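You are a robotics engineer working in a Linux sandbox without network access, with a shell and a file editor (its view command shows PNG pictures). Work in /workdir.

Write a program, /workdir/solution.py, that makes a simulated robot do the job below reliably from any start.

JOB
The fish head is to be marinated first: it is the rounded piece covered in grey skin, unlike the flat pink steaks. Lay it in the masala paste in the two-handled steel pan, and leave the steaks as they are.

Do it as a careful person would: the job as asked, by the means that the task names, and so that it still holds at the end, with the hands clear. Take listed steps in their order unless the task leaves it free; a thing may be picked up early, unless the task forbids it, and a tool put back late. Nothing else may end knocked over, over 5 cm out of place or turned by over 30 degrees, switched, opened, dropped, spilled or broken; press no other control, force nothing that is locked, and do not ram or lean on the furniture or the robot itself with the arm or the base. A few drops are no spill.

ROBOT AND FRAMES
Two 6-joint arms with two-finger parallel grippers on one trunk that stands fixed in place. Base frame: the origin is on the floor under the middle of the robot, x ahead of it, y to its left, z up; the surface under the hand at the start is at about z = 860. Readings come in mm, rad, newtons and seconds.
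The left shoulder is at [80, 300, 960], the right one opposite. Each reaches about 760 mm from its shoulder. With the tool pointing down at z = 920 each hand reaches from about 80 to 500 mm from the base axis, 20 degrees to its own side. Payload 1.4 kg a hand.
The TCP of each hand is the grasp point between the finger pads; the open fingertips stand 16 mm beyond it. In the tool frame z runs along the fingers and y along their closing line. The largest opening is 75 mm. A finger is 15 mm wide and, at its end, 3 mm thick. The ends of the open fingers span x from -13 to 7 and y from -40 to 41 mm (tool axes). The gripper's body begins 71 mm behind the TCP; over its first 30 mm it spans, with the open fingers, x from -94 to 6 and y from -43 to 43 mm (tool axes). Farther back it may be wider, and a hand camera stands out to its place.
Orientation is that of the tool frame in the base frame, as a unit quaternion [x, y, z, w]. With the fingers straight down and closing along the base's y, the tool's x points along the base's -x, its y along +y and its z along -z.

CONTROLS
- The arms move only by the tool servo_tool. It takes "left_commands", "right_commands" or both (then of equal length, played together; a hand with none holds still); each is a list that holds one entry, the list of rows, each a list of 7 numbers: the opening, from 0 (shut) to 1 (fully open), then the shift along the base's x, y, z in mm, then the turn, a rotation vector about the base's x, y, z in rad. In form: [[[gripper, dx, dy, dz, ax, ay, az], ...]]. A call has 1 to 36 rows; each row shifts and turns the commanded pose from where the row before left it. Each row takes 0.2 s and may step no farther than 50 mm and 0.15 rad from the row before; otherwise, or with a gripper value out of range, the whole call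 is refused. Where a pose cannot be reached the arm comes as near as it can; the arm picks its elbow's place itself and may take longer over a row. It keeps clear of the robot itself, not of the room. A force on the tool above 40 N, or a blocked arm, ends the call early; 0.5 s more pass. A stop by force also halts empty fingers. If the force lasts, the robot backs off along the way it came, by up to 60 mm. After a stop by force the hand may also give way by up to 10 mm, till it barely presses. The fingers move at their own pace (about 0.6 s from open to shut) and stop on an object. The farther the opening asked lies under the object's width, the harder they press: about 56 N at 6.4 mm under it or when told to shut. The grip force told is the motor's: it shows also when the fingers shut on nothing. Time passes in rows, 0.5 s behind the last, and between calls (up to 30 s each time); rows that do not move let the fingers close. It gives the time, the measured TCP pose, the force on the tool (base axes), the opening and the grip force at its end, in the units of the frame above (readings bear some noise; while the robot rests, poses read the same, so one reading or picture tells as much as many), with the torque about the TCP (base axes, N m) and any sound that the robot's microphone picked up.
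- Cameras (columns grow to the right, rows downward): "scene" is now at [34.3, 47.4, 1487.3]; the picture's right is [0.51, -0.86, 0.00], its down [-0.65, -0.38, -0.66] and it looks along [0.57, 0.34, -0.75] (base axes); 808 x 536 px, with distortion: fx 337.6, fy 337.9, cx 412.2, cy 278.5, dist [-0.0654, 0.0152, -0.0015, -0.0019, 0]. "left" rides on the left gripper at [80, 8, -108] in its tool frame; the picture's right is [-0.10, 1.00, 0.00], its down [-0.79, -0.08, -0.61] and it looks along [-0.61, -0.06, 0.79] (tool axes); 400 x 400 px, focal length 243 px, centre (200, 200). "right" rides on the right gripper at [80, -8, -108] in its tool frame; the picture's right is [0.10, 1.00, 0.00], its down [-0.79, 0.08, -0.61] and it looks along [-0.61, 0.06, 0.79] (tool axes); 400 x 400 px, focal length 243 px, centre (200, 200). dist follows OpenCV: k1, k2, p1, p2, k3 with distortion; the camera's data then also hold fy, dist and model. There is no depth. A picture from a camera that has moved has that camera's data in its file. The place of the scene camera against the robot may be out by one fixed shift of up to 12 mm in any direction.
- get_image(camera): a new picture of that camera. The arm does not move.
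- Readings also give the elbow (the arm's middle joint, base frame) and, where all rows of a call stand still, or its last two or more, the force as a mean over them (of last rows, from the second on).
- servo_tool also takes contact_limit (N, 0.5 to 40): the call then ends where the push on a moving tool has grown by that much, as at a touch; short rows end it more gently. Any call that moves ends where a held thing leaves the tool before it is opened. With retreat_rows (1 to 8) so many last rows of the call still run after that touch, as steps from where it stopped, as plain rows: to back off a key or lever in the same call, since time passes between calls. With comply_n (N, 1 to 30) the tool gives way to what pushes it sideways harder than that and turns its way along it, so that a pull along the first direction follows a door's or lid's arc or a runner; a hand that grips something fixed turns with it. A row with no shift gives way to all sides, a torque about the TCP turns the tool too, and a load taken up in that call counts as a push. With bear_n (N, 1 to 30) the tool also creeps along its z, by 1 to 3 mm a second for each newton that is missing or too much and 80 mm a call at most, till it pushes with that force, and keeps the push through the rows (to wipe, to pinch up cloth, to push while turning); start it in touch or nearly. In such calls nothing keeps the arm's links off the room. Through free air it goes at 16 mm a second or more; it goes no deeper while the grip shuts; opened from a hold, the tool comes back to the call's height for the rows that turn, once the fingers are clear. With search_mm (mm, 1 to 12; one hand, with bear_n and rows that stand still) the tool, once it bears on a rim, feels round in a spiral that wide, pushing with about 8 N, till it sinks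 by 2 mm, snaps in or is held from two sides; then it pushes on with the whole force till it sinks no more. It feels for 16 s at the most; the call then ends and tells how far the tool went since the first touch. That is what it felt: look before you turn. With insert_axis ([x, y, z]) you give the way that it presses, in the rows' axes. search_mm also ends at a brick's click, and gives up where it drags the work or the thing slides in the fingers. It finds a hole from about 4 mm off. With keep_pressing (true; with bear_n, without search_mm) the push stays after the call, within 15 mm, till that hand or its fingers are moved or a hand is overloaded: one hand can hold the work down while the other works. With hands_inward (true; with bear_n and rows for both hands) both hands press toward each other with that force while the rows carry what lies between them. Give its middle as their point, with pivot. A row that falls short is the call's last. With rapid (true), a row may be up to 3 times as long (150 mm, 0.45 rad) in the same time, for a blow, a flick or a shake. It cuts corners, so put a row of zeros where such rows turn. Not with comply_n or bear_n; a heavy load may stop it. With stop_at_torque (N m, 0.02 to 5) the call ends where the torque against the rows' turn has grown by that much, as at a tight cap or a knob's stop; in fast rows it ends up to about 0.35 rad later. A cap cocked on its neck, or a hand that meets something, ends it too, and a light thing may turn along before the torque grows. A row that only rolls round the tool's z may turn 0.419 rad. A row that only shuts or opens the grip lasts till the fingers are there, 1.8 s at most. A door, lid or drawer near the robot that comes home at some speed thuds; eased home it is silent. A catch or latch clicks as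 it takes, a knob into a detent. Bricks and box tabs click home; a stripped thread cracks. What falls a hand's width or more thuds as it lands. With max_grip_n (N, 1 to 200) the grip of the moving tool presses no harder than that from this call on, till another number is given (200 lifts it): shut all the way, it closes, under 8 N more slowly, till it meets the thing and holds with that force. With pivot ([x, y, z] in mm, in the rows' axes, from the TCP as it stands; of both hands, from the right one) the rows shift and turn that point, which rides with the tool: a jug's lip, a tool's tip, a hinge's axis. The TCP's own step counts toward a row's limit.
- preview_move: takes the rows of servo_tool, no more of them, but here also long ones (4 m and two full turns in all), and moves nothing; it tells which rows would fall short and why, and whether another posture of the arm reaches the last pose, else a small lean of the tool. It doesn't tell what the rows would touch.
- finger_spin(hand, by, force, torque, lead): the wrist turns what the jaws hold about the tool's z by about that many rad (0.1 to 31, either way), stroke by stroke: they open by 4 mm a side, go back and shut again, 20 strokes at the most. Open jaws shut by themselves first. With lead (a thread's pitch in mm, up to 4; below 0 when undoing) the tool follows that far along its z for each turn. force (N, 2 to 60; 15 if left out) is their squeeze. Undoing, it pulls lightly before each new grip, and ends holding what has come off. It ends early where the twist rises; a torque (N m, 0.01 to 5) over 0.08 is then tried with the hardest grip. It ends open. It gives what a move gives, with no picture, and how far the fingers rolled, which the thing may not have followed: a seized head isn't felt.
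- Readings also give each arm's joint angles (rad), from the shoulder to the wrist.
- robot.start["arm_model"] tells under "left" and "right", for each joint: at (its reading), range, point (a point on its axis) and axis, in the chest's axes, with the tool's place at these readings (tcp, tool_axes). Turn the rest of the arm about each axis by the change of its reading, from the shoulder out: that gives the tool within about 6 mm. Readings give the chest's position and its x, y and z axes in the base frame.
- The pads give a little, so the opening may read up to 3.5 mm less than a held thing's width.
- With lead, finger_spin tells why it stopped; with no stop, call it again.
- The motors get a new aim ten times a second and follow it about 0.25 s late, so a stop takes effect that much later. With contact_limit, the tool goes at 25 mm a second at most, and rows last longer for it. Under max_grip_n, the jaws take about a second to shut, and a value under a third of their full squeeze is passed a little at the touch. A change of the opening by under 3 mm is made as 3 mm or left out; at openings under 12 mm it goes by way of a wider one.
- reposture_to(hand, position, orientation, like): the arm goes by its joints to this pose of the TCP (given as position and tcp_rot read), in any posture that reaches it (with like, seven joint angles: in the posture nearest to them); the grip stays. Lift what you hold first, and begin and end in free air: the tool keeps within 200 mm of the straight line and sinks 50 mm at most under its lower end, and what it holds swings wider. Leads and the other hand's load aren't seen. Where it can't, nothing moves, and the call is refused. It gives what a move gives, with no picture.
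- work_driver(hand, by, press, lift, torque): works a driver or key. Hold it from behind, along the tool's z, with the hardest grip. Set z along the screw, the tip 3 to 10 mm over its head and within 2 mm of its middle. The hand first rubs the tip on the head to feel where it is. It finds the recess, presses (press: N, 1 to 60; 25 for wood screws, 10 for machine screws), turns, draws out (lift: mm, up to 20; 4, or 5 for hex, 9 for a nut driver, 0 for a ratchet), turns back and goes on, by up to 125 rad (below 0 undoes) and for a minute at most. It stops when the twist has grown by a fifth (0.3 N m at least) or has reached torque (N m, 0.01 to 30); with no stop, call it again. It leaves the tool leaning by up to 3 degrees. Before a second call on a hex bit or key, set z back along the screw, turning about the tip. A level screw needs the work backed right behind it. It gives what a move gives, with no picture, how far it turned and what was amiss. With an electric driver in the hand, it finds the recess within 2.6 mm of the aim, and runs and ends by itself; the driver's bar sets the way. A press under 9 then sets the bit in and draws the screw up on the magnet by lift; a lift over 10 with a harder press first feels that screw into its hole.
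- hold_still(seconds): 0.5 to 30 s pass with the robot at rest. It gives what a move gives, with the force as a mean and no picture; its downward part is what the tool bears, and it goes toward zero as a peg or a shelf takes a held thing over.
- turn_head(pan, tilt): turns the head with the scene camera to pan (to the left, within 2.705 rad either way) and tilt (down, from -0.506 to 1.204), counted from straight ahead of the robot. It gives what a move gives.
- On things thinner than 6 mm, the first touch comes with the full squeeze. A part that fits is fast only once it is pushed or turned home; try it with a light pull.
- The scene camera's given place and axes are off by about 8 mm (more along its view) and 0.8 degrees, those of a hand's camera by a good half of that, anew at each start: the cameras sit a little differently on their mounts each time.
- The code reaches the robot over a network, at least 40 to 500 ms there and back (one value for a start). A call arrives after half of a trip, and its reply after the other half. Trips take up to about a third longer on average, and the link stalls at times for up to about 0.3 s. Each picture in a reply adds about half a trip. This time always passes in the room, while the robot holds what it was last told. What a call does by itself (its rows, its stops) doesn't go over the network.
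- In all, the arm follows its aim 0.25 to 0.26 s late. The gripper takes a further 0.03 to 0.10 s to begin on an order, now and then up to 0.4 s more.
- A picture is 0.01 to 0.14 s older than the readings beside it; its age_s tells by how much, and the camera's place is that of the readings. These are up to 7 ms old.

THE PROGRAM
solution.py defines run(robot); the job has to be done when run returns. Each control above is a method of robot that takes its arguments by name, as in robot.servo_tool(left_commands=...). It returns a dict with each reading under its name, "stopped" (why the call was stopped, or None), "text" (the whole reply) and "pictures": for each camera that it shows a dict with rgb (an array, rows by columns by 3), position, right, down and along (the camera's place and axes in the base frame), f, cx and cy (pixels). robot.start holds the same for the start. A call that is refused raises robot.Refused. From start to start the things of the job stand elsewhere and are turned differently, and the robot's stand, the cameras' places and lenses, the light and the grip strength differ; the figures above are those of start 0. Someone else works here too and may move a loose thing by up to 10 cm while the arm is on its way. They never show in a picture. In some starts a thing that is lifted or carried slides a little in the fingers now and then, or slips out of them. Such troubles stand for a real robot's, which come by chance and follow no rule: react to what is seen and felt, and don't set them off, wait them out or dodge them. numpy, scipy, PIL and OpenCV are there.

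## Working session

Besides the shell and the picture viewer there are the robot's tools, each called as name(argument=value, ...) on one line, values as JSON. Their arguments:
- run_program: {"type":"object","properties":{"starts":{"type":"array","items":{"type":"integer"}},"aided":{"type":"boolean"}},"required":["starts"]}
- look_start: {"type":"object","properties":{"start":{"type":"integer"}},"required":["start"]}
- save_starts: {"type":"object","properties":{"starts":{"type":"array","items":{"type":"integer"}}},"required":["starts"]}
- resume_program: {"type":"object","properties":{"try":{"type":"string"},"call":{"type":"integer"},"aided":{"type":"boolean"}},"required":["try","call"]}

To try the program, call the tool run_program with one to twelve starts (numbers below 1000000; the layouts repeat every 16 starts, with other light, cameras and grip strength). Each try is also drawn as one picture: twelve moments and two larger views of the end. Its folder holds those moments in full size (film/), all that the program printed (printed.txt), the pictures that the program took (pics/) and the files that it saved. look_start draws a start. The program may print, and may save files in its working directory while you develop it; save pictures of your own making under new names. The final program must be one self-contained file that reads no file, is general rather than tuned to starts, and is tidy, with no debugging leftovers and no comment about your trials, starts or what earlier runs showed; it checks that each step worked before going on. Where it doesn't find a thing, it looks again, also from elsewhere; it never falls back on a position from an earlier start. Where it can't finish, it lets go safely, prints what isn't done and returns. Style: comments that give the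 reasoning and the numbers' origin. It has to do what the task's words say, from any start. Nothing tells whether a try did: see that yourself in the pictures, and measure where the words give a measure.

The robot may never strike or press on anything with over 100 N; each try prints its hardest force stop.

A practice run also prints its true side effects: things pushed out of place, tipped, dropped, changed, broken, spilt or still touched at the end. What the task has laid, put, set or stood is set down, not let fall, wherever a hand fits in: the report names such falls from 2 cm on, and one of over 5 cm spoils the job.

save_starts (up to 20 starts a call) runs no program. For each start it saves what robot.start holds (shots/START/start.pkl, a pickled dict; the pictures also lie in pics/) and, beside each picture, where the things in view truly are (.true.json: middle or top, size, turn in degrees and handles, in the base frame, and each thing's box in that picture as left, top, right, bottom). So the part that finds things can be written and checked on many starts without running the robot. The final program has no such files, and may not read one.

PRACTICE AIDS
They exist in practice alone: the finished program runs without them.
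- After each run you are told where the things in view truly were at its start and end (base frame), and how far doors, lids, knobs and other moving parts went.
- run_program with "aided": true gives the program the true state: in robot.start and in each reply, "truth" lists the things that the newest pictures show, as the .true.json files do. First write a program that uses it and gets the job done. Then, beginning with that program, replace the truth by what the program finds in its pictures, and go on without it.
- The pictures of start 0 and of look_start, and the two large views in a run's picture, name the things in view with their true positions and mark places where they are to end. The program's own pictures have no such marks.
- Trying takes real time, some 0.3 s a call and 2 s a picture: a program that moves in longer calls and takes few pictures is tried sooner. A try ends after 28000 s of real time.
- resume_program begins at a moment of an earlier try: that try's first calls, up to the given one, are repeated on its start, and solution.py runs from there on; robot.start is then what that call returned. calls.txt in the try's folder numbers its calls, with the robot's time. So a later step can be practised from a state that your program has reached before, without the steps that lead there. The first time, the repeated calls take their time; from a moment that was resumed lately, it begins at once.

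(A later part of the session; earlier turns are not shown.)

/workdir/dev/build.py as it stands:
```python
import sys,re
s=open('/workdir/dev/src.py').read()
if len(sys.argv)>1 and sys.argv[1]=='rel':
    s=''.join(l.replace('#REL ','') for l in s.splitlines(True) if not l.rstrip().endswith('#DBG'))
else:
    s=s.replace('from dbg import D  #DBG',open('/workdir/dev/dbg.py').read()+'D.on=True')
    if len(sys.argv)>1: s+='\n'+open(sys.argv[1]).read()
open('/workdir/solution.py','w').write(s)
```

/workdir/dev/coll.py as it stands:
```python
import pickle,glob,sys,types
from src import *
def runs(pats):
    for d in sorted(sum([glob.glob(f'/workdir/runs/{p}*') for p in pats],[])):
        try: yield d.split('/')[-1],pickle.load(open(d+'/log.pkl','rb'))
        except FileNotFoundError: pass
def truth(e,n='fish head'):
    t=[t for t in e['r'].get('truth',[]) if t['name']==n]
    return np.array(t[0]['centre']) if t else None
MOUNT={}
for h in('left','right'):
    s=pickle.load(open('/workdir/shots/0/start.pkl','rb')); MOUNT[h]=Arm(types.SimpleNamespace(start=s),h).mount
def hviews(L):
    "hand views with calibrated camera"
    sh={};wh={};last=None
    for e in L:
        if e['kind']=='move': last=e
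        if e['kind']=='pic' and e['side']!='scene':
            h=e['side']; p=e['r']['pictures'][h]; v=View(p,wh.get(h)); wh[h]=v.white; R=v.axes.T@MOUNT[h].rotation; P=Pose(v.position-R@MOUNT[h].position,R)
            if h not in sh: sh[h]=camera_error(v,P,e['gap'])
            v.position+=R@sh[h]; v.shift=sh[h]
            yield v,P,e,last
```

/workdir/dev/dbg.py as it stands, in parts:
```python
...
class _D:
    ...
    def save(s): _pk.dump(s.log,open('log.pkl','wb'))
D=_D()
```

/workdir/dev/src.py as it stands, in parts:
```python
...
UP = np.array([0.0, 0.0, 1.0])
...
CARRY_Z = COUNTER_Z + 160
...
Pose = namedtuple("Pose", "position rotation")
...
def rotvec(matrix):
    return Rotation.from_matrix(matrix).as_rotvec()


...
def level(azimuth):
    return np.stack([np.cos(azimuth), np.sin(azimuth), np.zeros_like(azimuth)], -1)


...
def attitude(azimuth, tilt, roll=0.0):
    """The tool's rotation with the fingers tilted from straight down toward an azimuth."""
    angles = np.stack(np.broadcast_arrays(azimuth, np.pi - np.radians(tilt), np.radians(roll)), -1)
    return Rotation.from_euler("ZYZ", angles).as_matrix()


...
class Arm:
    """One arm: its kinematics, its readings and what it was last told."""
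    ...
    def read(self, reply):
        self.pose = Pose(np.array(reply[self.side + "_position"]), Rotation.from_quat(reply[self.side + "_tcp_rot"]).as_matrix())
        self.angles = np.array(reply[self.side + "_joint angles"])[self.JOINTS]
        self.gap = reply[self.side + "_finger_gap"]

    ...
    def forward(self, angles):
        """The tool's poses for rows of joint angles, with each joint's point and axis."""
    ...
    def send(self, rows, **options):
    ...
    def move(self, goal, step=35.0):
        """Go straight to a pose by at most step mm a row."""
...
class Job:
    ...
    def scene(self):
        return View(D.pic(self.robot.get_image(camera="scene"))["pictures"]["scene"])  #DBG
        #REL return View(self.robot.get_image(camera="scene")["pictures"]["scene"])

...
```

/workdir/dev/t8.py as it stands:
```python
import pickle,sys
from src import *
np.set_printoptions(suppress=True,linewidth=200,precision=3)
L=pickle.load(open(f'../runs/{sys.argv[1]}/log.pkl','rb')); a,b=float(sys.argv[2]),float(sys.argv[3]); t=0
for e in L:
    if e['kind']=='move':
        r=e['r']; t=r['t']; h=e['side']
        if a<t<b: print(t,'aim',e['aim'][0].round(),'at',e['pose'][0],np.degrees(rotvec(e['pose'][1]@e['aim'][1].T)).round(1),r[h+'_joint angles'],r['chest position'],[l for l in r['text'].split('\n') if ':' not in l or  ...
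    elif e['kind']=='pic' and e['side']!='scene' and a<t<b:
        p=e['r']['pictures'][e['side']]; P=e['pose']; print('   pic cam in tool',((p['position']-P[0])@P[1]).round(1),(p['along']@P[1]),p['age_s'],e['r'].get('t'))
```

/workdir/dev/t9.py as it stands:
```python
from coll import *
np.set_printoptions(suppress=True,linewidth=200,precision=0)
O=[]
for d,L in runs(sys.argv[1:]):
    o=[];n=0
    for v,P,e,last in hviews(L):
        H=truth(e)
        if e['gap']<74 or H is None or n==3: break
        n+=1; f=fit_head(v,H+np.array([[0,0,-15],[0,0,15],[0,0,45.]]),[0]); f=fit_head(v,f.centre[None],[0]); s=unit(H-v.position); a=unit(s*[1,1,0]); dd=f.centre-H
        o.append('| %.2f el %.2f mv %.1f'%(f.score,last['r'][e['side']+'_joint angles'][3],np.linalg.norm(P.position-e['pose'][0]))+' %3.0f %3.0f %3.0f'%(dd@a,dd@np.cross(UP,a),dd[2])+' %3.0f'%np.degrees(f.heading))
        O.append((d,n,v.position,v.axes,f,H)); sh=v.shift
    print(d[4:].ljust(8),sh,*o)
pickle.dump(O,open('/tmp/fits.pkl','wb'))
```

```bash
cd /workdir; sed -n 318,392p dev/src.py; cat runs/012_start72/log.txt; cat runs/012_start74/log.txt
```

```text
# ---------------------------------------------------------------- moving

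class Arm:
    """One arm: its kinematics, its readings and what it was last told."""

    JOINTS = [0, 1, 3, 4, 5, 6]

    def __init__(self, robot, side):
        self.robot, self.side = robot, side
        model, chest = robot.start["arm_model"][side], np.array(robot.start["chest position"])
        self.axes = unit(np.array(model["axis"])[self.JOINTS])
        self.points = np.array(model["point"])[self.JOINTS] + chest
        self.zero = np.array(model["at"])[self.JOINTS]
        self.low, self.high = np.array(model["range"])[self.JOINTS].T + [[0.04], [-0.04]]
        self.low[2] = 0.3
        self.tool = Pose(model["tcp"] + chest, turn(rotvec(np.transpose(model["tool_axes"]))))
        self.home = Pose(self.points[0] * [1, 1.1, 0] + [240, 0, CARRY_Z], attitude(0.0, 15))
        self.read(robot.start)
        camera = robot.start["pictures"][side]
        self.mount = Pose((camera["position"] - self.pose.position) @ self.pose.rotation,
                          np.array([camera["right"], camera["down"], camera["along"]]) @ self.pose.rotation)
        self.aim, self.opening = self.pose, 1.0
        self.way_out = []
        self.camera_shift = self.white = None

    def read(self, reply):
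        self.pose = Pose(np.array(reply[self.side + "_position"]), Rotation.from_quat(reply[self.side + "_tcp_rot"]).as_matrix())
        self.angles = np.array(reply[self.side + "_joint angles"])[self.JOINTS]
        self.gap = reply[self.side + "_finger_gap"]

    def azimuth(self, point):
        return np.arctan2(point[1] - self.points[0, 1], point[0] - self.points[0, 0])

    def forward(self, angles):
        """The tool's poses for rows of joint angles, with each joint's point and axis."""
        spin, shift = np.tile(np.eye(3), (len(angles), 1, 1)), np.zeros((len(angles), 3))
        points, axes = [], []
        for axis, point, angle in zip(self.axes, self.points, (angles - self.zero).T):
            points.append(spin @ point + shift)
            axes.append(spin @ axis)
            spin = spin @ turn(angle[:, None] * axis)
            shift = points[-1] - spin @ point
        return Pose(spin @ self.tool.position + shift, spin @ self.tool.rotation), np.stack(points, 1), np.stack(axes, 1)

    def nearest(self, poses):
        """The reachable poses nearest to these, by damped least squares within the joints' ranges."""
        lever = 60.0
        angles = np.tile(np.clip(self.angles, self.low, self.high), (len(poses.position), 1))
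        for _ in range(30):
            now, points, axes = self.forward(angles)
            error = np.hstack([poses.position - now.position, lever * rotvec(poses.rotation @ now.rotation.swapaxes(1, 2))])
            effect = np.dstack([np.cross(axes, now.position[:, None] - points), lever * axes])
            for _ in range(3):
                step = np.linalg.solve(effect @ effect.swapaxes(1, 2) + 25 * np.eye(6), effect @ error[..., None])[..., 0]
                effect[((angles <= self.low) & (step < 0)) | ((angles >= self.high) & (step > 0))] = 0
            angles = np.clip(angles + step / np.maximum(np.abs(step).max(1, keepdims=True) / 0.3, 1), self.low, self.high)
        return self.forward(angles)[0]

    def reaches(self, poses):
        got = self.nearest(poses)
        return ((np.linalg.norm(got.position - poses.position, axis=1) < 0.5)
                & (np.linalg.norm(rotvec(got.rotation @ poses.rotation.swapaxes(1, 2)), axis=1) < 0.005))

    def least_tilted(self, position, azimuth, tilt, roll=0.0):
        """The pose at a position with this tilt, or with as little more as the arm's length needs."""
        tilts = np.arange(tilt, 85, 2.0)
        poses = Pose(np.tile(position, (len(tilts), 1)), attitude(azimuth, tilts, roll))
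        return Pose(position, poses.rotation[self.reaches(poses).argmax()])

    def send(self, rows, **options):
        reply = self.robot.servo_tool(**{self.side + "_commands": [rows]}, **options)
        self.read(reply)
        D.move(self, reply)  #DBG
        if reply["stopped"] or "out of reach" in reply["text"]:
            self.aim = self.pose
 mv l 1.50 [400 298 1000] err [-0.8 0.6 -2.6] gap 75 F [-2.2 -0.8 -2.0]  
 mv l 3.00 [300 330 1020] err [-0.4 0.3 -0.8] gap 75 F [6.3 -0.9 4.3]  
 mv r 4.30 [397 -303 1000] err [-0.9 0.4 -2.9] gap 75 F [-1.1 -0.2 -2.3]  
 mv r 5.60 [300 -330 1020] err [0.4 -0.6 0.8] gap 75 F [5.0 1.8 4.1]  
 pic 0 scene [707 55 877] [453 -42 907]
scene pan 0.99 [452 -32 867]
cover 0.00
scene head 0.89 [702 64 883] -0.03
 mv l 14 [300 330 1020] err [-1.1 0.3 -1.4] gap 75 F [2.8 -0.4 0.5]  
 mv l 17 [549 123 1037] err [-1.0 2.5 4.5] gap 75 F [-9.3 3.6 -5.3]  
 pic 1 left [707 55 877] [453 -42 907]
calib 0.63 [-10.0 -1.5 -5.1]
far 0.73 [712 42 902] -0.03
 pic 2 scene [707 55 877] [453 -42 907]
scene pan 0.99 [451 -32 869]
cover 0.00
grasp left 3.56 yaw -5.00 tilt 56 short 8.00 h 8.00 gap 63 room 10 clear 64
 mv l 26 [638 78 1025] err [2.5 1.1 10.5] gap 75 F [-6.5 2.1 -1.2]  
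 pic 3 left [707 55 877] [453 -42 907]
near 0.09 [710 33 893] 0.10
 mv l 28 [549 123 1037] err [-1.0 2.4 -8.4] gap 75 F [12.5 -4.3 5.2]  
 mv l 31 [300 330 1020] err [3.6 0.5 0.2] gap 75 F [5.4 -0.6 3.8]  
 pic 4 scene [707 55 877] [453 -42 907]
scene pan 0.99 [453 -31 867]
cover 0.05
scene head 0.89 [708 65 879] -0.02
 mv l 37 [300 330 1020] err [3.1 0.6 -0.4] gap 75 F [3.3 -0.2 1.8]  
 mv l 40 [549 123 1037] err [-1.4 1.4 2.8] gap 75 F [-9.4 4.7 -5.2]  
 pic 5 left [707 55 877] [453 -42 907]
far 0.73 [714 43 901] -0.00
 pic 6 scene [707 55 877] [453 -42 907]
scene pan 0.99 [451 -32 868]
cover 0.05
grasp left 3.70 yaw -5.00 tilt 58 short 8.00 h 8.00 gap 64 room 11 clear 64
 mv l 50 [639 79 1024] err [0.6 1.2 1.6] gap 75 F [6.0 -1.9 1.7]  
 pic 7 left [707 55 877] [453 -42 907]
near 0.82 [715 43 917] 0.02
grasp left 3.74 yaw -5.00 tilt 58 short 8.00 h 8.00 gap 64 room 11 clear 68
 mv l 53 [682 58 989] err [2.4 1.5 18.4] gap 75 F [2.9 -0.7 0.9]  
 pic 8 left [707 55 877] [453 -42 907]
near 0.80 [726 40 934] 0.03
grasp left 4.87 yaw 5.00 tilt 58 short 17 h 8.00 gap 62 room 13 clear 47
head 0.80 [721 42 931] 0.02
 mv l 58 [682 58 989] err [-8.7 5.9 -37] gap 62 F [8.6 -2.7 1.1]  
 mv l 59 [690 51 964] err [-7.0 6.3 -29.7] gap 62 F [13.8 -5.4 1.7]  
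 mv l 61 [705 47 939] err [-7.3 5.6 -19.7] gap 62 F [-14.2 5.2 -1.6]  
 mv l 62 [710 43 953] err [-11.2 7.7 -34] gap 62 F [-26.9 12.2 -5.7]  
 mv l 63 [710 43 956] err [-19.5 11.4 -67] gap 62 F [-5.0 1.7 -2.9] stopped in row 1 (left hand): the force on the tool passed its limit at 40 N (the readings are from after the stop); the 
 mv l 65 [682 58 989] err [-3.8 -0.7 -19.6] gap 62 F [11.4 -4.2 0.8] stopped in row 6 (left hand): the force on the tool passed its limit at 40 N (the readings are from after the stop); the 
 pic 9 scene [707 55 877] [453 -42 907]
scene pan 0.99 [452 -32 868]
cover 0.00
scene head 0.60 [589 -70 869] 4.73
 pic 10 scene [707 55 877] [453 -42 907]
scene head 0.60 [519 369 864] 3.00
 pic 11 scene [707 55 877] [453 -42 907]
scene head 0.61 [585 -66 879] 4.80
 mv r 83 [300 -330 1020] err [-0.3 -0.6 0.1] gap 75 F [-0.3 0.1 0.4]  
 mv r 85 [432 -135 1037] err [-2.9 -2.2 0.2] gap 75 F [-5.2 -3.6 -5.7]  
 pic 12 right [707 55 877] [453 -42 907]
calib 0.54 [-3.7 4.3 6.0]
far 0.81 [708 60 871] 0.09
 mv r 91 [300 -330 1020] err [1.8 -0.8 0.2] gap 75 F [0.8 1.7 -0.7]  
 mv l 1.60 [399 299 1000] err [-0.2 -0.7 -0.5] gap 75 F [-3.6 0.4 -2.8]  
 mv l 3.30 [300 330 1020] err [2.7 -1.4 -0.4] gap 75 F [3.0 0.3 0.2]  
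 mv r 5.00 [307 -298 1000] err [-1.4 -0.4 -5.0] gap 75 F [-2.7 -0.3 -3.3]  
 mv r 6.60 [300 -330 1020] err [-0.2 0.8 -0.1] gap 75 F [3.8 -0.5 3.0]  
 pic 0 scene [707 55 877] [451 -142 907]
scene pan 1.01 [462 -145 862]
cover 0.00
scene head 0.90 [708 50 884] -0.03
 mv l 15 [300 330 1020] err [2.4 -1.1 -0.7] gap 75 F [1.3 -1.2 1.9]  
 mv l 18 [556 111 1037] err [-2.5 1.1 2.9] gap 75 F [3.1 -0.9 1.5]  
 pic 1 left [707 55 877] [451 -142 907]
calib 0.62 [-8.1 1.1 0.2]
far 0.82 [712 49 903] 6.25
 pic 2 scene [707 55 877] [451 -142 907]
scene pan 1.02 [462 -145 861]
cover 0.00
grasp left 4.63 yaw -10 tilt 56 short 11 h 8.00 gap 65 room 10 clear 136
 mv l 28 [638 93 1026] err [0.5 -2.3 14.5] gap 75 F [0.4 -0.9 0.9]  
 pic 3 left [707 55 877] [451 -142 907]
near 0.10 [707 44 904] 6.26
 mv l 31 [556 111 1037] err [-2.1 2.3 -10.0] gap 75 F [10.7 -3.7 5.7]  
 mv l 34 [300 330 1020] err [4.0 -1.6 0.1] gap 75 F [1.5 -0.6 1.7]  
 pic 4 scene [707 55 877] [451 -142 907]
scene pan 1.01 [462 -145 862]
cover 0.00
scene head 0.89 [710 50 881] -0.02
 mv l 43 [300 330 1020] err [3.7 -1.6 -0.1] gap 75 F [1.3 -0.5 1.4]  
 mv l 46 [556 111 1037] err [2.1 1.5 5.4] gap 75 F [-7.6 5.0 -2.7]  
 pic 5 left [707 55 877] [451 -142 907]
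far 0.82 [712 49 902] 6.28
 pic 6 scene [707 55 877] [451 -142 907]
scene pan 1.02 [462 -145 861]
cover 0.00
grasp left 4.79 yaw -10 tilt 56 short 11 h 8.00 gap 66 room 10 clear 137
 mv l 56 [638 93 1025] err [0.9 -1.2 10.1] gap 75 F [-4.8 -0.1 0.1]  
 pic 7 left [707 55 877] [451 -142 907]
near 0.09 [709 47 903] 6.28
 mv l 58 [556 111 1037] err [-1.2 2.1 -14.8] gap 75 F [5.2 -1.9 2.6]  
 mv l 61 [300 330 1020] err [2.1 -0.6 0.3] gap 75 F [3.8 -0.7 2.8]  
 pic 8 scene [707 55 877] [451 -142 907]
scene pan 1.01 [462 -145 861]
cover 0.00
scene head 0.90 [707 50 885] -0.03
 mv l 69 [300 330 1020] err [1.8 -0.5 0.1] gap 75 F [2.5 -0.4 1.1]  
 mv l 72 [556 111 1037] err [-1.0 4.1 2.8] gap 75 F [-11.2 5.7 -6.1]  
 pic 9 left [707 55 877] [451 -142 907]
far 0.83 [714 48 901] 6.29
 pic 10 scene [707 55 877] [451 -142 907]
scene pan 1.02 [462 -145 861]
cover 0.00
grasp left 4.77 yaw -10 tilt 56 short 11 h 8.00 gap 67 room 10 clear 136
 mv l 82 [640 92 1024] err [-0.1 -1.7 8.4] gap 75 F [-6.3 1.9 -1.8]  
 pic 11 left [707 55 877] [451 -142 907]
near 0.09 [714 49 895] 6.34
 mv l 84 [556 111 1037] err [-1.7 2.8 -9.3] gap 75 F [11.9 -3.3 4.8]  
 mv l 87 [300 330 1020] err [2.1 0.7 -0.3] gap 75 F [2.9 0.2 2.1]  
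```

View /workdir/start0/pics/000_scene.png

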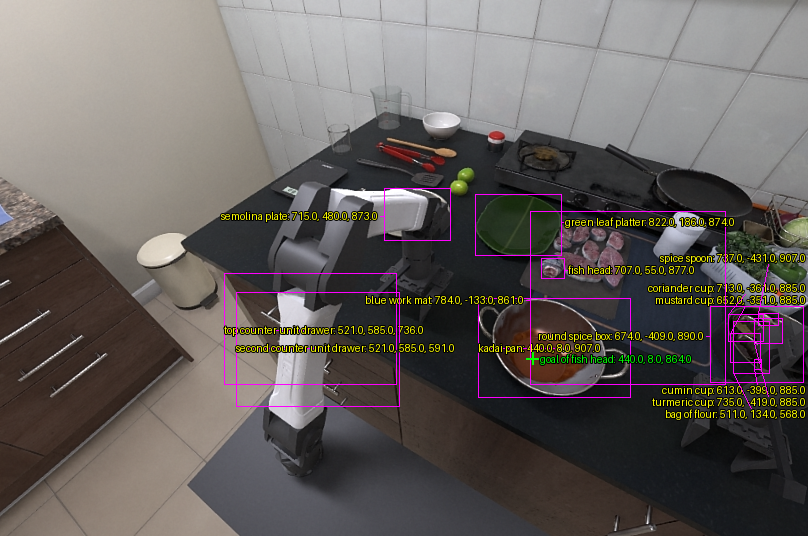

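```bash
cd /workdir/dev; python t8.py 012_start72 14 66; python t8.py 012_start74 14 34; python t9.py 011 012
```

```text
16.6 aim [ 549.  123. 1037.] at [ 548.4  125.1 1041.5] [-0.4 -0.3  0.2] [0.342, 0.525, 0.0, 1.026, 0.885, 1.567, 0.002] [0.1, 0.0, 960.0] []
   pic cam in tool [  81.7    7.4 -106.3] [-0.609 -0.058  0.791] 0.047 None
26.1 aim [ 638.   78. 1025.] at [ 640.1   79.4 1035.2] [-0.6 -1.7  0.6] [0.347, 0.983, 0.0, 0.349, 0.93, 1.491, -0.07] [0.1, 0.0, 960.0] []
   pic cam in tool [  81.7    7.6 -106.2] [-0.608 -0.059  0.792] 0.046 None
28.1 aim [ 549.  123. 1037.] at [ 548.4  125.  1028.6] [ 0.6  1.6 -0.2] [0.344, 0.56, 0.0, 1.007, 0.906, 1.567, -0.007] [0.1, 0.0, 960.0] []
30.7 aim [ 300.  330. 1020.] at [ 303.7  330.5 1020.2] [ 0.3 -0.1 -0.3] [-0.122, -0.162, 0.0, 1.801, 1.243, 1.543, -0.124] [0.1, 0.0, 960.0] []
37.2 aim [ 300.  330. 1020.] at [ 303.2  330.6 1019.6] [ 0.3  0.1 -0.2] [-0.122, -0.162, 0.0, 1.803, 1.243, 1.543, -0.124] [0.1, 0.0, 960.0] []
40.0 aim [ 549.  123. 1037.] at [ 548.   124.1 1039.8] [-0.5 -0.4  0.4] [0.344, 0.522, 0.0, 1.038, 0.873, 1.567, 0.005] [0.1, 0.0, 960.0] []
   pic cam in tool [  81.5    8.  -106.4] [-0.609 -0.061  0.791] 0.024 None
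49.5 aim [ 639.   79. 1024.] at [ 639.6   79.7 1026. ] [-0.2 -0.4  0.4] [0.346, 0.88, 0.0, 0.593, 0.78, 1.487, -0.07] [0.2, 0.0, 960.0] []
   pic cam in tool [  83.1    7.4 -105.8] [-0.606 -0.058  0.794] 0.047 None
53.2 aim [682.  58. 989.] at [ 683.9   59.5 1007.4] [-0.8 -2.3  0.2] [0.349, 1.079, 0.0, 0.377, 0.679, 1.482, -0.063] [0.1, 0.0, 960.0] []
   pic cam in tool [  80.7    7.6 -106.6] [-0.612 -0.059  0.789] 0.019 None
58.0 aim [682.  58. 989.] at [672.8  63.9 951.9] [1.9 4.8 0.2] [0.349, 1.094, 0.0, 0.483, 0.686, 1.484, -0.063] [0.1, 0.0, 960.0] []
59.2 aim [690.  51. 964.] at [683.4  57.5 934.7] [ 1.2  4.1 -0. ] [0.387, 1.061, 0.0, 0.658, 0.489, 1.651, 0.059] [0.1, 0.0, 960.0] []
60.8 aim [705.  47. 939.] at [697.5  52.6 919.7] [ 0.7  2.9 -0.1] [0.386, 1.162, 0.0, 0.534, 0.487, 1.651, 0.059] [0.1, 0.0, 960.0] []
62.3 aim [710.  43. 953.] at [698.6  50.9 919.4] [1.3 5.1 0.1] [0.387, 1.197, 0.0, 0.461, 0.529, 1.653, 0.065] [-0.0, 0.0, 960.0] []
63.0 aim [710.  43. 956.] at [690.9  54.5 889.1] [ 3.1 10.6  0.2] [0.387, 1.234, 0.0, 0.466, 0.564, 1.651, 0.065] [0.1, 0.0, 960.0] []
65.4 aim [682.  58. 989.] at [677.7  57.3 969.4] [0.2 2.3 0.3] [0.356, 1.1, 0.0, 0.435, 0.679, 1.482, -0.049] [0.1, 0.0, 960.0] []
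14.7 aim [ 300.  330. 1020.] at [ 302.5  328.9 1019.3] [0.3 0.7 0. ] [-0.115, -0.157, 0.0, 1.801, 1.25, 1.548, -0.112] [0.1, -0.0, 959.9] []
17.6 aim [ 556.  111. 1037.] at [ 553.6  112.  1039.9] [-0.5 -0.5  0.2] [0.363, 0.571, 0.0, 0.965, 0.897, 1.569, 0.005] [0.1, -0.0, 959.9] []
   pic cam in tool [  80.8    8.1 -107. ] [-0.608 -0.061  0.792] 0.035 None
28.0 aim [ 638.   93. 1026.] at [ 638.7   90.2 1040.2] [-0.7 -2.1  0.2] [0.312, 0.951, 0.0, 0.393, 0.925, 1.4, -0.152] [0.1, -0.0, 959.9] []
   pic cam in tool [  80.     8.  -109.6] [-0.611 -0.063  0.789] 0.039 None
30.8 aim [ 556.  111. 1037.] at [ 554.   113.2 1027. ] [ 0.7  2.2 -0.2] [0.36, 0.621, 0.0, 0.911, 0.951, 1.566, -0.005] [0.1, -0.0, 959.9] []
33.7 aim [ 300.  330. 1020.] at [ 304.1  328.4 1020.1] [ 0.2 -0.4 -0.1] [-0.112, -0.168, 0.0, 1.806, 1.236, 1.546, -0.112] [0.1, -0.0, 959.9] []
start2   [-5. -4.  4.] | 0.84 el 1.00 mv 0.5  -6   3  -4  -0 | 0.86 el 0.53 mv 0.8  -7   5 -12   1 | 0.78 el 0.44 mv 0.5   3   3  -6   2
start49  [-6.  6.  6.] | 0.94 el 1.32 mv 0.9  -7   7  16   6 | 0.86 el 0.39 mv 0.5  -4   0  11   0 | 0.78 el 0.49 mv 1.0  -2  -2  10   0
start52  [-3.  1.  1.] | 0.85 el 0.39 mv 2.3  -9   1   2  -3 | 0.83 el 0.55 mv 0.6  -3   3   3  -3 | 0.78 el 0.56 mv 1.0   0   0   2  -4
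start64  [-0.  2.  2.] | 0.85 el 0.99 mv 1.0   2  -2  19  -1 | 0.85 el 0.54 mv 3.6   2   2  24   0 | 0.82 el 0.53 mv 0.7   4  -3  16  -0
start65  [-8. -1.  4.] | 0.92 el 1.08 mv 1.1  -1   3  18   3 | 0.68 el 0.55 mv 1.3  -1  -1  12  -0 | 0.80 el 0.41 mv 1.5   1  -3  11  -0
start67  [-6. -4.  3.] | 0.86 el 1.05 mv 0.7  -4  -7  15  -1 | 0.87 el 0.45 mv 3.4   0  -3  17  -2 | 0.84 el 0.48 mv 1.0   2  -4  11  -3
start69  [-11.  -5.   6.] | 0.88 el 1.16 mv 0.5  -4  -1  17   0 | 0.89 el 0.48 mv 4.3   0   1  19  -1 | 0.85 el 0.29 mv 0.9   6  -2  13  -1
start71  [-4. -0. -2.] | 0.86 el 1.13 mv 0.3   1  -5  19  -2 | 0.85 el 0.30 mv 6.0   9   2  35  -2 | 0.90 el 0.49 mv 3.4   3  -1  17  -1
start72  [-8. -2. -4.] | 0.86 el 1.03 mv 1.9   0  -9  28  -0 | 0.80 el 0.35 mv 2.1  23  -6  70   2 | 0.85 el 1.04 mv 1.7  -1  -9  29  -1
start74  [-8.  1.  0.] | 0.86 el 0.96 mv 1.1   3  -4  28  -1 | 0.10 el 0.39 mv 2.8   8  -5  22  -2 | 0.87 el 0.93 mv 1.1   4  -4  27  -0
start77  [-6.  5.  7.] | 0.86 el 0.53 mv 0.7  -9  -2  -4  -4 | 0.84 el 0.36 mv 2.1  -5   2  -1  -6 | 0.74 el 0.35 mv 0.8  -1   0  -2  -6
start78  [-6.  6.  5.] | 0.86 el 0.91 mv 1.1  -3  -4  10  -1 | 0.84 el 0.38 mv 1.1  -3   0  10  -3 | 0.79 el 0.42 mv 0.7  -1  -2   8  -3
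start79  [-10.   0.  -2.] | 0.88 el 0.97 mv 1.6  -1  -4  14  -4 | 0.82 el 0.51 mv 4.3   5   4  17  -6 | 0.77 el 0.45 mv 3.6   5   2  14  -2
start81  [-5.  0.  4.] | 0.95 el 1.10 mv 1.2  -3   5  16   3 | 0.84 el 0.46 mv 2.0  -1  -0  11   1 | 0.81 el 0.48 mv 1.4  -0  -0   8  10
start84  [-1. -4. -7.] | 0.84 el 0.65 mv 0.2  -6   2  -2  -1 | 0.84 el 0.33 mv 0.8  -5   4  -0  -3 | 0.78 el 0.32 mv 0.6  -0   1  -0  -1
```

```bash
cd /workdir; cat runs/012_start69/log.txt | cut -c1-150; python - <<'E'
import pickle,numpy as np
s=pickle.load(open('/workdir/shots/0/start.pkl','rb'))
print(s['arm_model']['left'])
E
```

```text
 mv l 1.60 [398 298 1000] err [-1.8 -1.2 0.1] gap 75 F [-4.2 -0.9 -2.9]  
 mv l 3.40 [300 330 1020] err [-0.6 0.2 0.5] gap 75 F [5.0 -1.6 4.1]  
 mv r 5.20 [530 -297 999] err [81 1.4 24.9] gap 75 F [-16.2 -0.3 -13.8]  
 mv r 7.50 [300 -330 1020] err [-1.4 0.2 -0.0] gap 75 F [4.4 1.6 3.0]  
 pic 0 scene [707 155 877] [401 -103 907]
scene pan 1.02 [403 -101 872]
cover 0.00
scene head 0.90 [705 150 886] -0.06
 mv l 17 [300 330 1020] err [-1.4 0.6 -0.9] gap 75 F [1.5 -0.1 1.7]  
 mv l 20 [549 190 1037] err [-0.9 -0.4 1.3] gap 75 F [-10.8 2.4 -5.3]  
 pic 1 left [707 155 877] [401 -103 907]
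calib 0.63 [-10.7 -4.2 6.3]
far 0.86 [709 153 889] -0.03
 pic 2 scene [707 155 877] [401 -103 907]
scene pan 1.02 [403 -101 872]
cover 0.00
grasp left 3.35 yaw -15 tilt 48 short 8.00 h 8.00 gap 63 room 11 clear 195
 mv l 30 [635 190 1012] err [3.7 -1.2 7.5] gap 75 F [-12.3 1.1 -5.4]  
 pic 3 left [707 155 877] [401 -103 907]
near 0.88 [708 156 896] -0.01
grasp left 3.40 yaw -15 tilt 48 short 8.00 h 8.00 gap 63 room 11 clear 197
 mv l 34 [674 172 968] err [-1.8 3.6 5.8] gap 75 F [-4.1 0.4 1.5]  
 pic 4 left [707 155 877] [401 -103 907]
near 0.85 [711 151 890] -0.02
grasp left 3.39 yaw -15 tilt 48 short 8.00 h 8.00 gap 64 room 11 clear 196
head 0.85 [710 153 892] -0.02
 mv l 39 [674 172 968] err [0.2 1.9 -10.9] gap 64 F [0.6 -0.2 -1.2]  
 mv l 41 [689 162 925] err [1.4 1.3 -2.9] gap 64 F [9.7 -1.3 2.1]  
 mv l 43 [702 155 900] err [1.6 0.9 7.1] gap 64 F [-11.4 1.9 -1.6]  
 mv l 44 [701 155 895] err [-0.0 1.8 2.0] gap 64 F [-12.6 3.1 -0.6]  
 mv l 46 [702 154 897] err [2.2 1.1 6.3] gap 64 F [-12.7 2.6 -0.6]  
 mv l 47 [700 154 894] err [1.7 1.1 -5.7] gap 64 F [13.2 -2.3 2.4]  
 mv l 48 [700 154 902] err [0.6 0.6 -11.9] gap 64 F [7.2 -1.5 -0.9]  
miss [1.0 0.5 9.5]
 pic 5 left [707 155 877] [401 -103 907]
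 mv l 51 [674 172 968] err [0.2 -3.3 7.9] gap 64 F [-5.0 1.2 -1.3]  
 mv l 52 [635 190 1012] err [1.8 -3.0 -5.1] gap 64 F [9.2 -1.6 1.8]  
 mv l 54 [549 190 1037] err [-0.3 1.6 -4.0] gap 64 F [7.4 -1.9 3.2]  
 mv l 57 [300 330 1020] err [-0.1 -2.3 0.7] gap 64 F [4.7 0.0 4.1]  
 pic 6 scene [707 155 877] [401 -103 907]
scene pan 1.02 [403 -101 872]
cover 0.00
scene head 0.91 [708 151 883] -0.05
 mv l 66 [300 330 1020] err [-0.3 -2.8 0.4] gap 75 F [3.7 0.7 2.3]  
 mv l 69 [549 190 1037] err [-5.8 1.4 1.2] gap 75 F [-6.4 1.3 -3.1]  
 pic 7 left [707 155 877] [401 -103 907]
far 0.87 [705 154 892] 0.00
 pic 8 scene [707 155 877] [401 -103 907]
scene pan 1.02 [403 -101 871]
cover 0.00
grasp left 4.39 yaw -10 tilt 46 short 14 h 8.00 gap 62 room 11 clear 187
 mv l 79 [623 188 1015] err [-2.4 -1.0 3.0] gap 75 F [-13.3 2.3 -6.2]  
 pic 9 left [707 155 877] [401 -103 907]
near 0.88 [705 156 894] 0.01
grasp left 4.41 yaw -10 tilt 46 short 14 h 8.00 gap 62 room 11 clear 189
 mv l 83 [664 172 966] err [0.0 4.0 2.5] gap 75 F [-8.3 1.5 -0.9]  
 pic 10 left [707 155 877] [401 -103 907]
near 0.86 [708 153 890] 0.02
grasp left 4.42 yaw -10 tilt 46 short 14 h 8.00 gap 62 room 11 clear 188
head 0.86 [706 154 891] 0.01
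 mv l 87 [664 172 966] err [-0.7 3.5 -2.1] gap 62 F [-11.8 1.8 -2.6]  
 mv l 89 [679 164 924] err [-1.0 1.9 -6.4] gap 62 F [13.8 -2.8 1.2]  
 mv l 91 [693 158 899] err [0.9 -0.1 7.4] gap 62 F [-11.5 2.6 -1.3]  
 mv l 92 [692 158 894] err [1.7 -0.4 6.7] gap 62 F [-7.1 0.8 0.2]  
miss [-1.0 0.3 -1.5]
 pic 11 left [707 155 877] [401 -103 907]
 mv l 97 [692 158 894] err [1.0 -0.8 -1.9] gap 37 F [8.6 -1.3 1.6]  
 pic 12 left [708 155 878] [401 -103 907]
 mv l 100 [664 172 966] err [-2.2 -3.9 -16.4] gap 34 F [3.6 -0.3 -1.3]  
 pic 13 left [675 162 932] [401 -103 907]
 mv l 102 [623 188 1015] err [-1.7 -2.1 -12.1] gap 34 F [-1.4 0.5 -3.8]  
 pic 14 left [634 180 986] [401 -103 907]
 mv l 105 [549 190 1037] err [-1.6 -0.7 -8.7] gap 34 F [1.2 0.3 -0.3]  
 pic 15 left [562 189 1012] [401 -103 907]
 pic 16 scene [562 189 1012] [401 -103 907]
scene pan 1.02 [403 -101 871]
cover 0.00
laying left 0.40 yaw 0.00 tilt 30 roll 0.00 short 0.00 h 19 clear 22 lean 16
 mv l 114 [340 -32 1020] err [-1.8 3.4 0.0] gap 34 F [-6.2 7.4 -6.3]  
 pic 17 left [350 -33 1002] [401 -103 907]
hand pan 0.63 [401 -110 870]
laying left 0.40 yaw 0.00 tilt 30 roll 0.00 short 0.00 h 19 clear 22 lean 16
 mv l 119 [391 -101 1020] err [0.3 2.5 1.8] gap 34 F [-7.2 10.1 -6.6]  
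 pic 18 left [405 -103 1003] [401 -103 907]
hand pan 0.72 [400 -121 869]
laying left 0.40 yaw 0.00 tilt 30 roll 0.00 short 0.00 h 19 clear 22 lean 16
 mv l 124 [391 -101 933] err [-2.7 4.1 -10.8] gap 34 F [7.1 -7.2 0.9]  
 pic 19 left [401 -101 902] [401 -103 907]
 mv l 128 [391 -101 893] err [-0.5 -0.7 3.1] gap 34 F [5.4 -6.6 2.7]  
 mv l 129 [392 -101 891] err [-0.4 -0.5 3.7] gap 34 F [4.5 -6.7 3.3]  
miss [0.1 -0.0 -1.5]
 pic 20 left [404 -106 879] [401 -103 907]
 pic 21 scene [404 -106 879] [401 -103 907]
 mv l 133 [392 -101 891] err [-1.2 0.6 0.5] gap 62 F [0.4 0.5 -0.1]  
 pic 22 left [404 -104 878] [401 -103 907]
 mv l 135 [391 -101 943] err [-1.4 1.4 -7.3] gap 62 F [-3.0 2.1 -2.4]  
 mv l 137 [391 -101 1020] err [-3.0 0.5 4.0] gap 62 F [-7.6 9.8 -6.2]  
 mv l 141 [300 330 1020] err [3.6 -0.5 1.3] gap 62 F [3.1 0.8 1.9]  
 pic 23 scene [404 -104 878] [401 -103 907]
scene pan 0.93 [403 -101 872]
cover 2975
{'at': [0.00506, 0.46443, 0.0, 1.62473, 1.04807, 1.57656, -0.00471], 'range': [[-2.58309, 3.01942], [-1.53589, 2.05949], [0.0, 0.0], [0.03491, 3.05433], [-1.53589, 1.53589], [0.03491, 3.10669], [-2.05949, 2.05949]], 'point': [[60.0, 300.0, -40.9], [80.0, 299.9, 0.0], [80.0, 299.9, 0.0], [198.2, 299.3, 236.0], [440.8, 298.0, 166.8], [480.6, 297.8, 92.9], [441.2, 298.2, 57.5]], 'axis': [[0.0, 0.0, -1.0], [0.0051, 1.0, 0.0], [0.0, 0.0, 0.0], [0.0051, 1.0, 0.0], [0.0051, 1.0, 0.0], [1.0, -0.0051, 0.0043], [-0.0043, -0.0058, 1.0]], 'slides': [False, False, False, False, False, False, False], 'tcp': [397.8, 299.4, -73.7], 'tool_axes': [[-0.9999, 0.0098, -0.0043], [0.0098, 0.9999, 0.0058], [0.0043, 0.0058, -1.0]]}
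```

```bash
cd /workdir/dev; cat > t10.py <<'E'
from coll import *
np.set_printoptions(suppress=True,linewidth=200,precision=1)
S=pickle.load(open('/workdir/shots/0/start.pkl','rb'))
A={h:Arm(types.SimpleNamespace(start=S),h) for h in('left','right')}
def ik(a,P):
    lever=60; ang=np.array([[0,0.5,1.2,0.9,1.57,0]])
    for _ in range(200):
        now,pts,ax=a.forward(ang)
        err=np.hstack([P.position-now.position,lever*rotvec(P.rotation@now.rotation.swapaxes(1,2))])
        J=np.dstack([np.cross(ax,now.position[:,None]-pts),lever*ax])
        st=np.linalg.solve(J@J.swapaxes(1,2)+10*np.eye(6),J@err[...,None])[...,0]
        ang=ang+st/max(np.abs(st).max()/0.2,1); ang[0,2]=max(ang[0,2],0.25)
    return ang[0]
R=[]
for d,L in runs(sys.argv[1:]):
    for e in L:
        if e['kind']=='move' and e['aim'][0][0]>500:
            h=e['side']; q=ik(A[h],Pose(*e['aim'])); r=np.array(e['r'][h+'_joint angles'])[Arm.JOINTS]
            R.append([q[2],*(e['pose'][0]-e['aim'][0]),*(r-q)[1:4]*57.3])
R=np.array(R)
for a,b in zip([.2,.35,.4,.45,.5,.55,.6,.65,.7,.8,.9,1.1],[.35,.4,.45,.5,.55,.6,.65,.7,.8,.9,1.1,3]):
    m=(R[:,0]>=a)&(R[:,0]<b)
    if m.any(): print(a,b,m.sum(),'z',np.percentile(R[m,3],[0,10,50,90,100]),'dq mean',R[m,4:].mean(0),'sd',R[m,4:].std(0))
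E
python t10.py 011 012; python - <<'E'
import sys,json,glob,pickle,numpy as np
for s in range(16):
    t=json.load(open(glob.glob(f'/workdir/shots/{s}/pics/*scene.true.json')[0])) if glob.glob(f'/workdir/shots/{s}/pics/*scene.true.json') else None
    if t is None: print(glob.glob(f'/workdir/shots/{s}/*')); break
    T=t if isinstance(t,list) else t.get('things',t)
    S=pickle.load(open(f'/workdir/shots/{s}/start.pkl','rb'))
    print(s,[x['centre'] for x in T if x['name'] in('fish head','kadai pan')],S['left_position'],S['right_position'])
E
python t8.py 012_start69 0 8
```

```text
0.2 0.35 25 z [-37.1 -16.6   1.7  10.3  18.4] dq mean [-0.8  1.9 -0.7] sd [1.3 2.9 1.3]
0.35 0.4 8 z [-13.8 -11.5  -0.2   5.9   9.1] dq mean [-0.7  1.7 -0.7] sd [1.4 2.1 1. ]
0.4 0.45 16 z [-19.7 -11.4   1.6   5.7   9. ] dq mean [-0.3  0.6 -0.1] sd [0.8 2.  0.9]
0.45 0.5 43 z [-19.8 -13.    4.    8.1  10.4] dq mean [-0.3  0.3 -0.1] sd [1.  1.6 1. ]
0.5 0.55 35 z [-66.9 -14.9   2.6   7.5  24.9] dq mean [-0.   0.3 -0.4] sd [1.2 1.4 4. ]
0.55 0.6 9 z [-12.1  -5.7   1.6   7.2   7.6] dq mean [-0.8  1.3 -0.6] sd [0.9 0.9 0.6]
0.6 0.65 20 z [-29.7  -2.6   6.6   8.1   8.8] dq mean [-0.6  0.7 -0.3] sd [0.7 0.8 0.6]
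0.65 0.7 5 z [-2.9 -2.5  1.4  7.7  8. ] dq mean [ 0.  -0.7  0.7] sd [0.7 0.8 0.3]
0.7 0.8 5 z [-9.9 -8.5 -3.5  8.6 11.5] dq mean [ 0.  -0.1  0.4] sd [0.6 0.4 0.2]
0.8 0.9 2 z [-9.8 -8.5 -3.5  1.5  2.8] dq mean [ 0.1  0.4 -0.2] sd [1.  0.6 0.3]
0.9 1.1 21 z [-14.8 -10.   -0.4   4.1   5.4] dq mean [0.  0.4 0.1] sd [1.1 0.8 0.8]
1.1 3 8 z [-8.7 -7.2 -2.2  1.5  2.1] dq mean [0.1 0.1 0.3] sd [0.9 0.8 0.4]
0 [[707.0, 55.0, 877.0], [440.0, 8.0, 907.0]] [397.7, 299.5, 886.3] [399.6, -300.9, 886.0]
1 [[707.0, -145.0, 877.0], [384.0, -183.0, 907.0]] [397.0, 299.9, 887.0] [498.1, -302.9, 886.2]
2 [[707.0, 55.0, 877.0], [406.0, -161.0, 907.0]] [396.2, 301.0, 885.4] [497.8, -301.4, 884.6]
3 [[707.0, 105.0, 877.0], [404.0, -133.0, 907.0]] [397.8, 299.6, 885.5] [496.2, -301.5, 885.3]
4 [[757.0, 105.0, 877.0], [460.0, -27.0, 907.0]] [396.8, 302.8, 885.8] [398.4, -300.4, 885.1]
5 [[707.0, 155.0, 877.0], [401.0, -103.0, 907.0]] [397.8, 299.9, 885.0] [531.5, -296.6, 888.6]
6 [[707.0, 55.0, 877.0], [403.0, -147.0, 907.0]] [398.6, 303.2, 885.6] [497.8, -299.7, 885.3]
7 [[707.0, 55.0, 877.0], [399.0, -92.0, 907.0]] [398.6, 297.4, 885.9] [396.7, -303.2, 885.2]
8 [[707.0, 55.0, 877.0], [453.0, -42.0, 907.0]] [400.7, 300.2, 887.9] [396.9, -300.0, 885.1]
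9 [[707.0, 55.0, 877.0], [440.0, 8.0, 907.0]] [397.3, 297.6, 886.2] [303.0, -300.3, 884.6]
10 [[707.0, 55.0, 877.0], [451.0, -142.0, 907.0]] [399.9, 302.6, 885.5] [307.0, -297.8, 884.3]
11 [[707.0, 55.0, 877.0], [394.0, -107.0, 907.0]] [397.9, 299.6, 886.1] [396.8, -299.7, 884.8]
12 [[707.0, 55.0, 877.0], [423.0, -53.0, 907.0]] [396.9, 300.4, 886.1] [398.0, -299.7, 885.3]
13 [[757.0, 105.0, 877.0], [452.0, 64.0, 907.0]] [396.9, 297.4, 886.2] [397.1, -301.0, 885.1]
14 [[707.0, 55.0, 877.0], [448.0, 36.0, 907.0]] [397.7, 300.0, 885.4] [397.2, -301.9, 884.6]
15 [[707.0, 55.0, 877.0], [412.0, -70.0, 907.0]] [398.3, 297.7, 886.0] [397.7, -300.8, 885.2]
1.6 aim [ 398.  298. 1000.] at [ 396.2  296.5 1000.1] [-0.1  0.3 -0. ] [0.007, 0.435, 0.0, 1.215, 1.492, 1.564, -0.003] [-0.1, -0.0, 959.8] []
3.4 aim [ 300.  330. 1020.] at [ 299.3  330.2 1020.5] [0.3 0.6 0.2] [-0.122, -0.168, 0.0, 1.805, 1.257, 1.545, -0.117] [-0.1, -0.0, 959.8] []
5.2 aim [ 530. -297.  999.] at [ 611.3 -295.3 1023.8] [  0.1 -20.7   0. ] [0.01, 0.82, 0.0, 0.571, 1.112, 1.58, 0.005] [-0.1, -0.0, 959.8] []
7.5 aim [ 300. -330. 1020.] at [ 298.5 -329.8 1020. ] [-0.   1.4  0.1] [-0.122, -0.157, 0.0, 1.796, 1.269, 1.543, -0.12] [-0.1, -0.0, 959.8] []
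```

```bash
cd /workdir/dev; cat > x_hunt.py <<'E'
def run(robot):
    job = Job(robot); arm = job.arms[0]
    arm.move(Pose(arm.aim.position * [1, 1, 0] + (CARRY_Z - 20) * UP, arm.aim.rotation)); arm.move(arm.home)
    def pose(el, dz=0):
        d = np.sqrt(264**2 + 252.3**2 + 2*264*252.3*np.cos(el-0.24)); wz = 160
        r = np.sqrt(d*d - wz*wz) + 20 + 186.8
        return Pose(np.array([60, 300, 960 + wz - 157.5]) + r*level(-0.1), attitude(-0.1, 60))
    f = open('hunt.txt', 'w')
    for el in (1.0, 0.8, 0.7, 0.6, 0.5):
        for back, up in ((45, 35), (15, 30)):
            g = pose(el)
            arm.move(Pose(g.position - 80*level(-0.1) + 50*UP, g.rotation))
            arm.move(Pose(g.position - back*level(-0.1) + up*UP, g.rotation), 12)
            arm.move(g, 6)
            o = [(arm.pose.position-g.position)[2]]; q=[arm.angles[1:4].round(3)]
            for k in range(9):
                if k == 5: arm.read(robot.hold_still(seconds=3))
                else: arm.send([[1,0,0,0,0,0,0]]*2)
                o.append((arm.pose.position-g.position)[2]); q.append(arm.angles[1:4].round(3))
            print(el, back, np.round(o,1), q[0], q[-1], file=f, flush=True)
    arm.move(arm.home); D.save()
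E
python build.py x_hunt.py; python - <<'E'
import pickle,numpy as np
from scipy.spatial.transform import Rotation as R
for s in (1,2,5,9):
    S=pickle.load(open(f'/workdir/shots/{s}/start.pkl','rb')); print(S['right_position'],S['right_joint angles'],R.from_quat(S['right_tcp_rot']).as_matrix()[:,2].round(2))
E
```

```text
[498.1, -302.9, 886.2] [-0.005, 0.908, 0.0, 0.887, 1.34, 1.576, -0.005] [ 0.01 -0.01 -1.  ]
[497.8, -301.4, 884.6] [0.0, 0.909, 0.0, 0.89, 1.337, 1.578, -0.005] [ 0.01 -0.01 -1.  ]
[531.5, -296.6, 888.6] [0.009, 0.897, 0.0, 0.881, 1.211, 1.578, 0.005] [ 0.15 -0.01 -0.99]
[303.0, -300.3, 884.6] [0.005, 0.138, 0.0, 2.066, 0.946, 1.578, -0.005] [-0.01 -0.01 -1.  ]
```

run_program(starts=[72,77], aided=true)

```text
start 72: the program crashed; ended at 156 s after 114 calls; force stops 1, the hardest at 40 N; side effects: none; picture: runs/013_start72/film.png
truly, at the start (base frame, mm): fish head middle [707.0, 55.0, 877.0]; kadai top [453.0, -42.0, 864.0], turned 0.0 degrees; mustard cup middle [652.0, -351.0, 885.0], turned -90.0 degrees; kadai pan middle [453.0, -42.0, 907.0], turned 0.0 degrees; garam masala cup middle [635.0, -458.0, 885.0], turned -90.0 degrees; round spice box middle [674.0, -409.0, 890.0], turned -90.0 degrees; coriander cup middle [713.0, -361.0, 885.0], turned -90.0 degrees; black pepper cup middle [696.0, -467.0, 884.0], turned -90.0 degrees; top counter unit drawer middle [521.0, 585.0, 736.0], slid to 0.0 (shut 0.0, open 475.0); semolina plate middle [715.0, 480.0, 873.0], turned -90.0 degrees; bag of flour middle [511.0, 134.0, 568.0], turned -90.0 degrees; blue work mat middle [784.0, -133.0, 861.0], turned -90.0 degrees; second counter unit drawer middle [521.0, 585.0, 591.0], slid to 0.0 (shut 0.0, open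 475.0); green leaf platter middle [822.0, 186.0, 874.0], turned -90.0 degrees
truly, at the end (base frame, mm): fish head middle [707.0, 55.0, 877.0]; kadai top [453.0, -42.0, 864.0], turned 0.0 degrees; green leaf platter middle [822.0, 186.0, 874.0], turned -90.0 degrees; small fish steak middle [806.0, 55.0, 873.0]; small fish steak middle [863.0, 59.0, 871.0]; scrap of fish skin middle [812.0, 14.0, 865.0]; large fish steak middle [748.0, -3.0, 871.0]; steel chopping board middle [787.0, 0.0, 862.0], turned -90.0 degrees; semolina plate middle [715.0, 480.0, 873.0], turned -90.0 degrees; medium fish steak middle [875.0, 22.0, 873.0]; mustard cup middle [652.0, -351.0, 885.0], turned -90.0 degrees; kadai pan middle [453.0, -42.0, 907.0], turned 0.0 degrees; medium fish steak middle [822.0, -20.0, 871.0]; garam masala cup middle [635.0, -458.0, 885.0], turned -90.0 degrees; round spice box middle [674.0, -409.0, 890.0], turned -90.0 degrees; left stove knob middle [984.0, 55.0, 906.0], turned to 0.0 degrees (shut 0.0, open 170.0)
truly, parts that move: top counter unit drawer slides from 0 (shut) to 475 (open) mm: 0 at the start, 0 to 0 on the way, 0 at the end; second counter unit drawer slides from 0 (shut) to 475 (open) mm: 0 at the start, 0 to 0 on the way, 0 at the end; left stove knob turns from 0 (shut) to 170 (open) degrees: 0 at the start, 0 to 0 on the way, 0 at the end
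Traceback (most recent call last):
  File "solution.py", line 727, in run
    else: arm.send([[1,0,0,0,0,0,0]]*2)
          ~~~~~~~~^^^^^^^^^^^^^^^^^^^^^
  File "solution.py", line 427, in send
    raise Again(f"the {self.side} arm was {reply['stopped']}")
<run_path>.Again: the left arm was stopped in row 2 (left hand): the force on the tool passed its limit at 40 N (the readings are from after the stop); the commanded pose is now the measured one

start 77: the program ran to its end; ended at 206 s after 123 calls; force stops 0; side effects: none; picture: runs/013_start77/film.png
truly, at the start (base frame, mm): fish head middle [757.0, 105.0, 877.0]; kadai top [452.0, 64.0, 864.0], turned 22.0 degrees; kadai pan middle [452.0, 64.0, 907.0], turned 22.0 degrees; cumin cup middle [663.0, -349.0, 885.0], turned -90.0 degrees; mustard cup middle [702.0, -301.0, 885.0], turned -90.0 degrees; chilli cup middle [724.0, -359.0, 885.0], turned -90.0 degrees; round spice box middle [724.0, -359.0, 890.0], turned -90.0 degrees; coriander cup middle [763.0, -311.0, 885.0], turned -90.0 degrees; black pepper cup middle [746.0, -417.0, 884.0], turned -90.0 degrees; bag of flour middle [561.0, 184.0, 568.0], turned -90.0 degrees; turmeric cup middle [785.0, -369.0, 885.0], turned -90.0 degrees; spice spoon middle [787.0, -381.0, 907.0], turned -110.0 degrees; top counter unit drawer middle [571.0, 635.0, 736.0], slid to 0.0 (shut 0.0, open 475.0); spice box lid middle [676.0, -601.0, 874.0], turned -90.0 degrees; semolina plate middle [765.0, 530.0, 873.0], turned -90.0 degrees
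truly, at the end (base frame, mm): fish head middle [757.0, 105.0, 877.0]; kadai top [452.0, 64.0, 864.0], turned 22.0 degrees; cumin cup middle [663.0, -349.0, 885.0], turned -90.0 degrees; mustard cup middle [702.0, -301.0, 885.0], turned -90.0 degrees; kadai pan middle [452.0, 64.0, 907.0], turned 22.0 degrees; chilli cup middle [724.0, -359.0, 885.0], turned -90.0 degrees; round spice box middle [724.0, -359.0, 890.0], turned -90.0 degrees; coriander cup middle [763.0, -311.0, 885.0], turned -90.0 degrees; black pepper cup middle [746.0, -417.0, 884.0], turned -90.0 degrees; turmeric cup middle [785.0, -369.0, 885.0], turned -90.0 degrees; spice spoon middle [787.0, -381.0, 907.0], turned -110.0 degrees; spice box lid middle [676.0, -601.0, 874.0], turned -90.0 degrees
truly, parts that move: top counter unit drawer slides from 0 (shut) to 475 (open) mm: 0 at the start, 0 to 0 on the way, 0 at the end; left stove knob turns from 0 (shut) to 170 (open) degrees: 0 at the start, 0 to 0 on the way, 0 at the end
```

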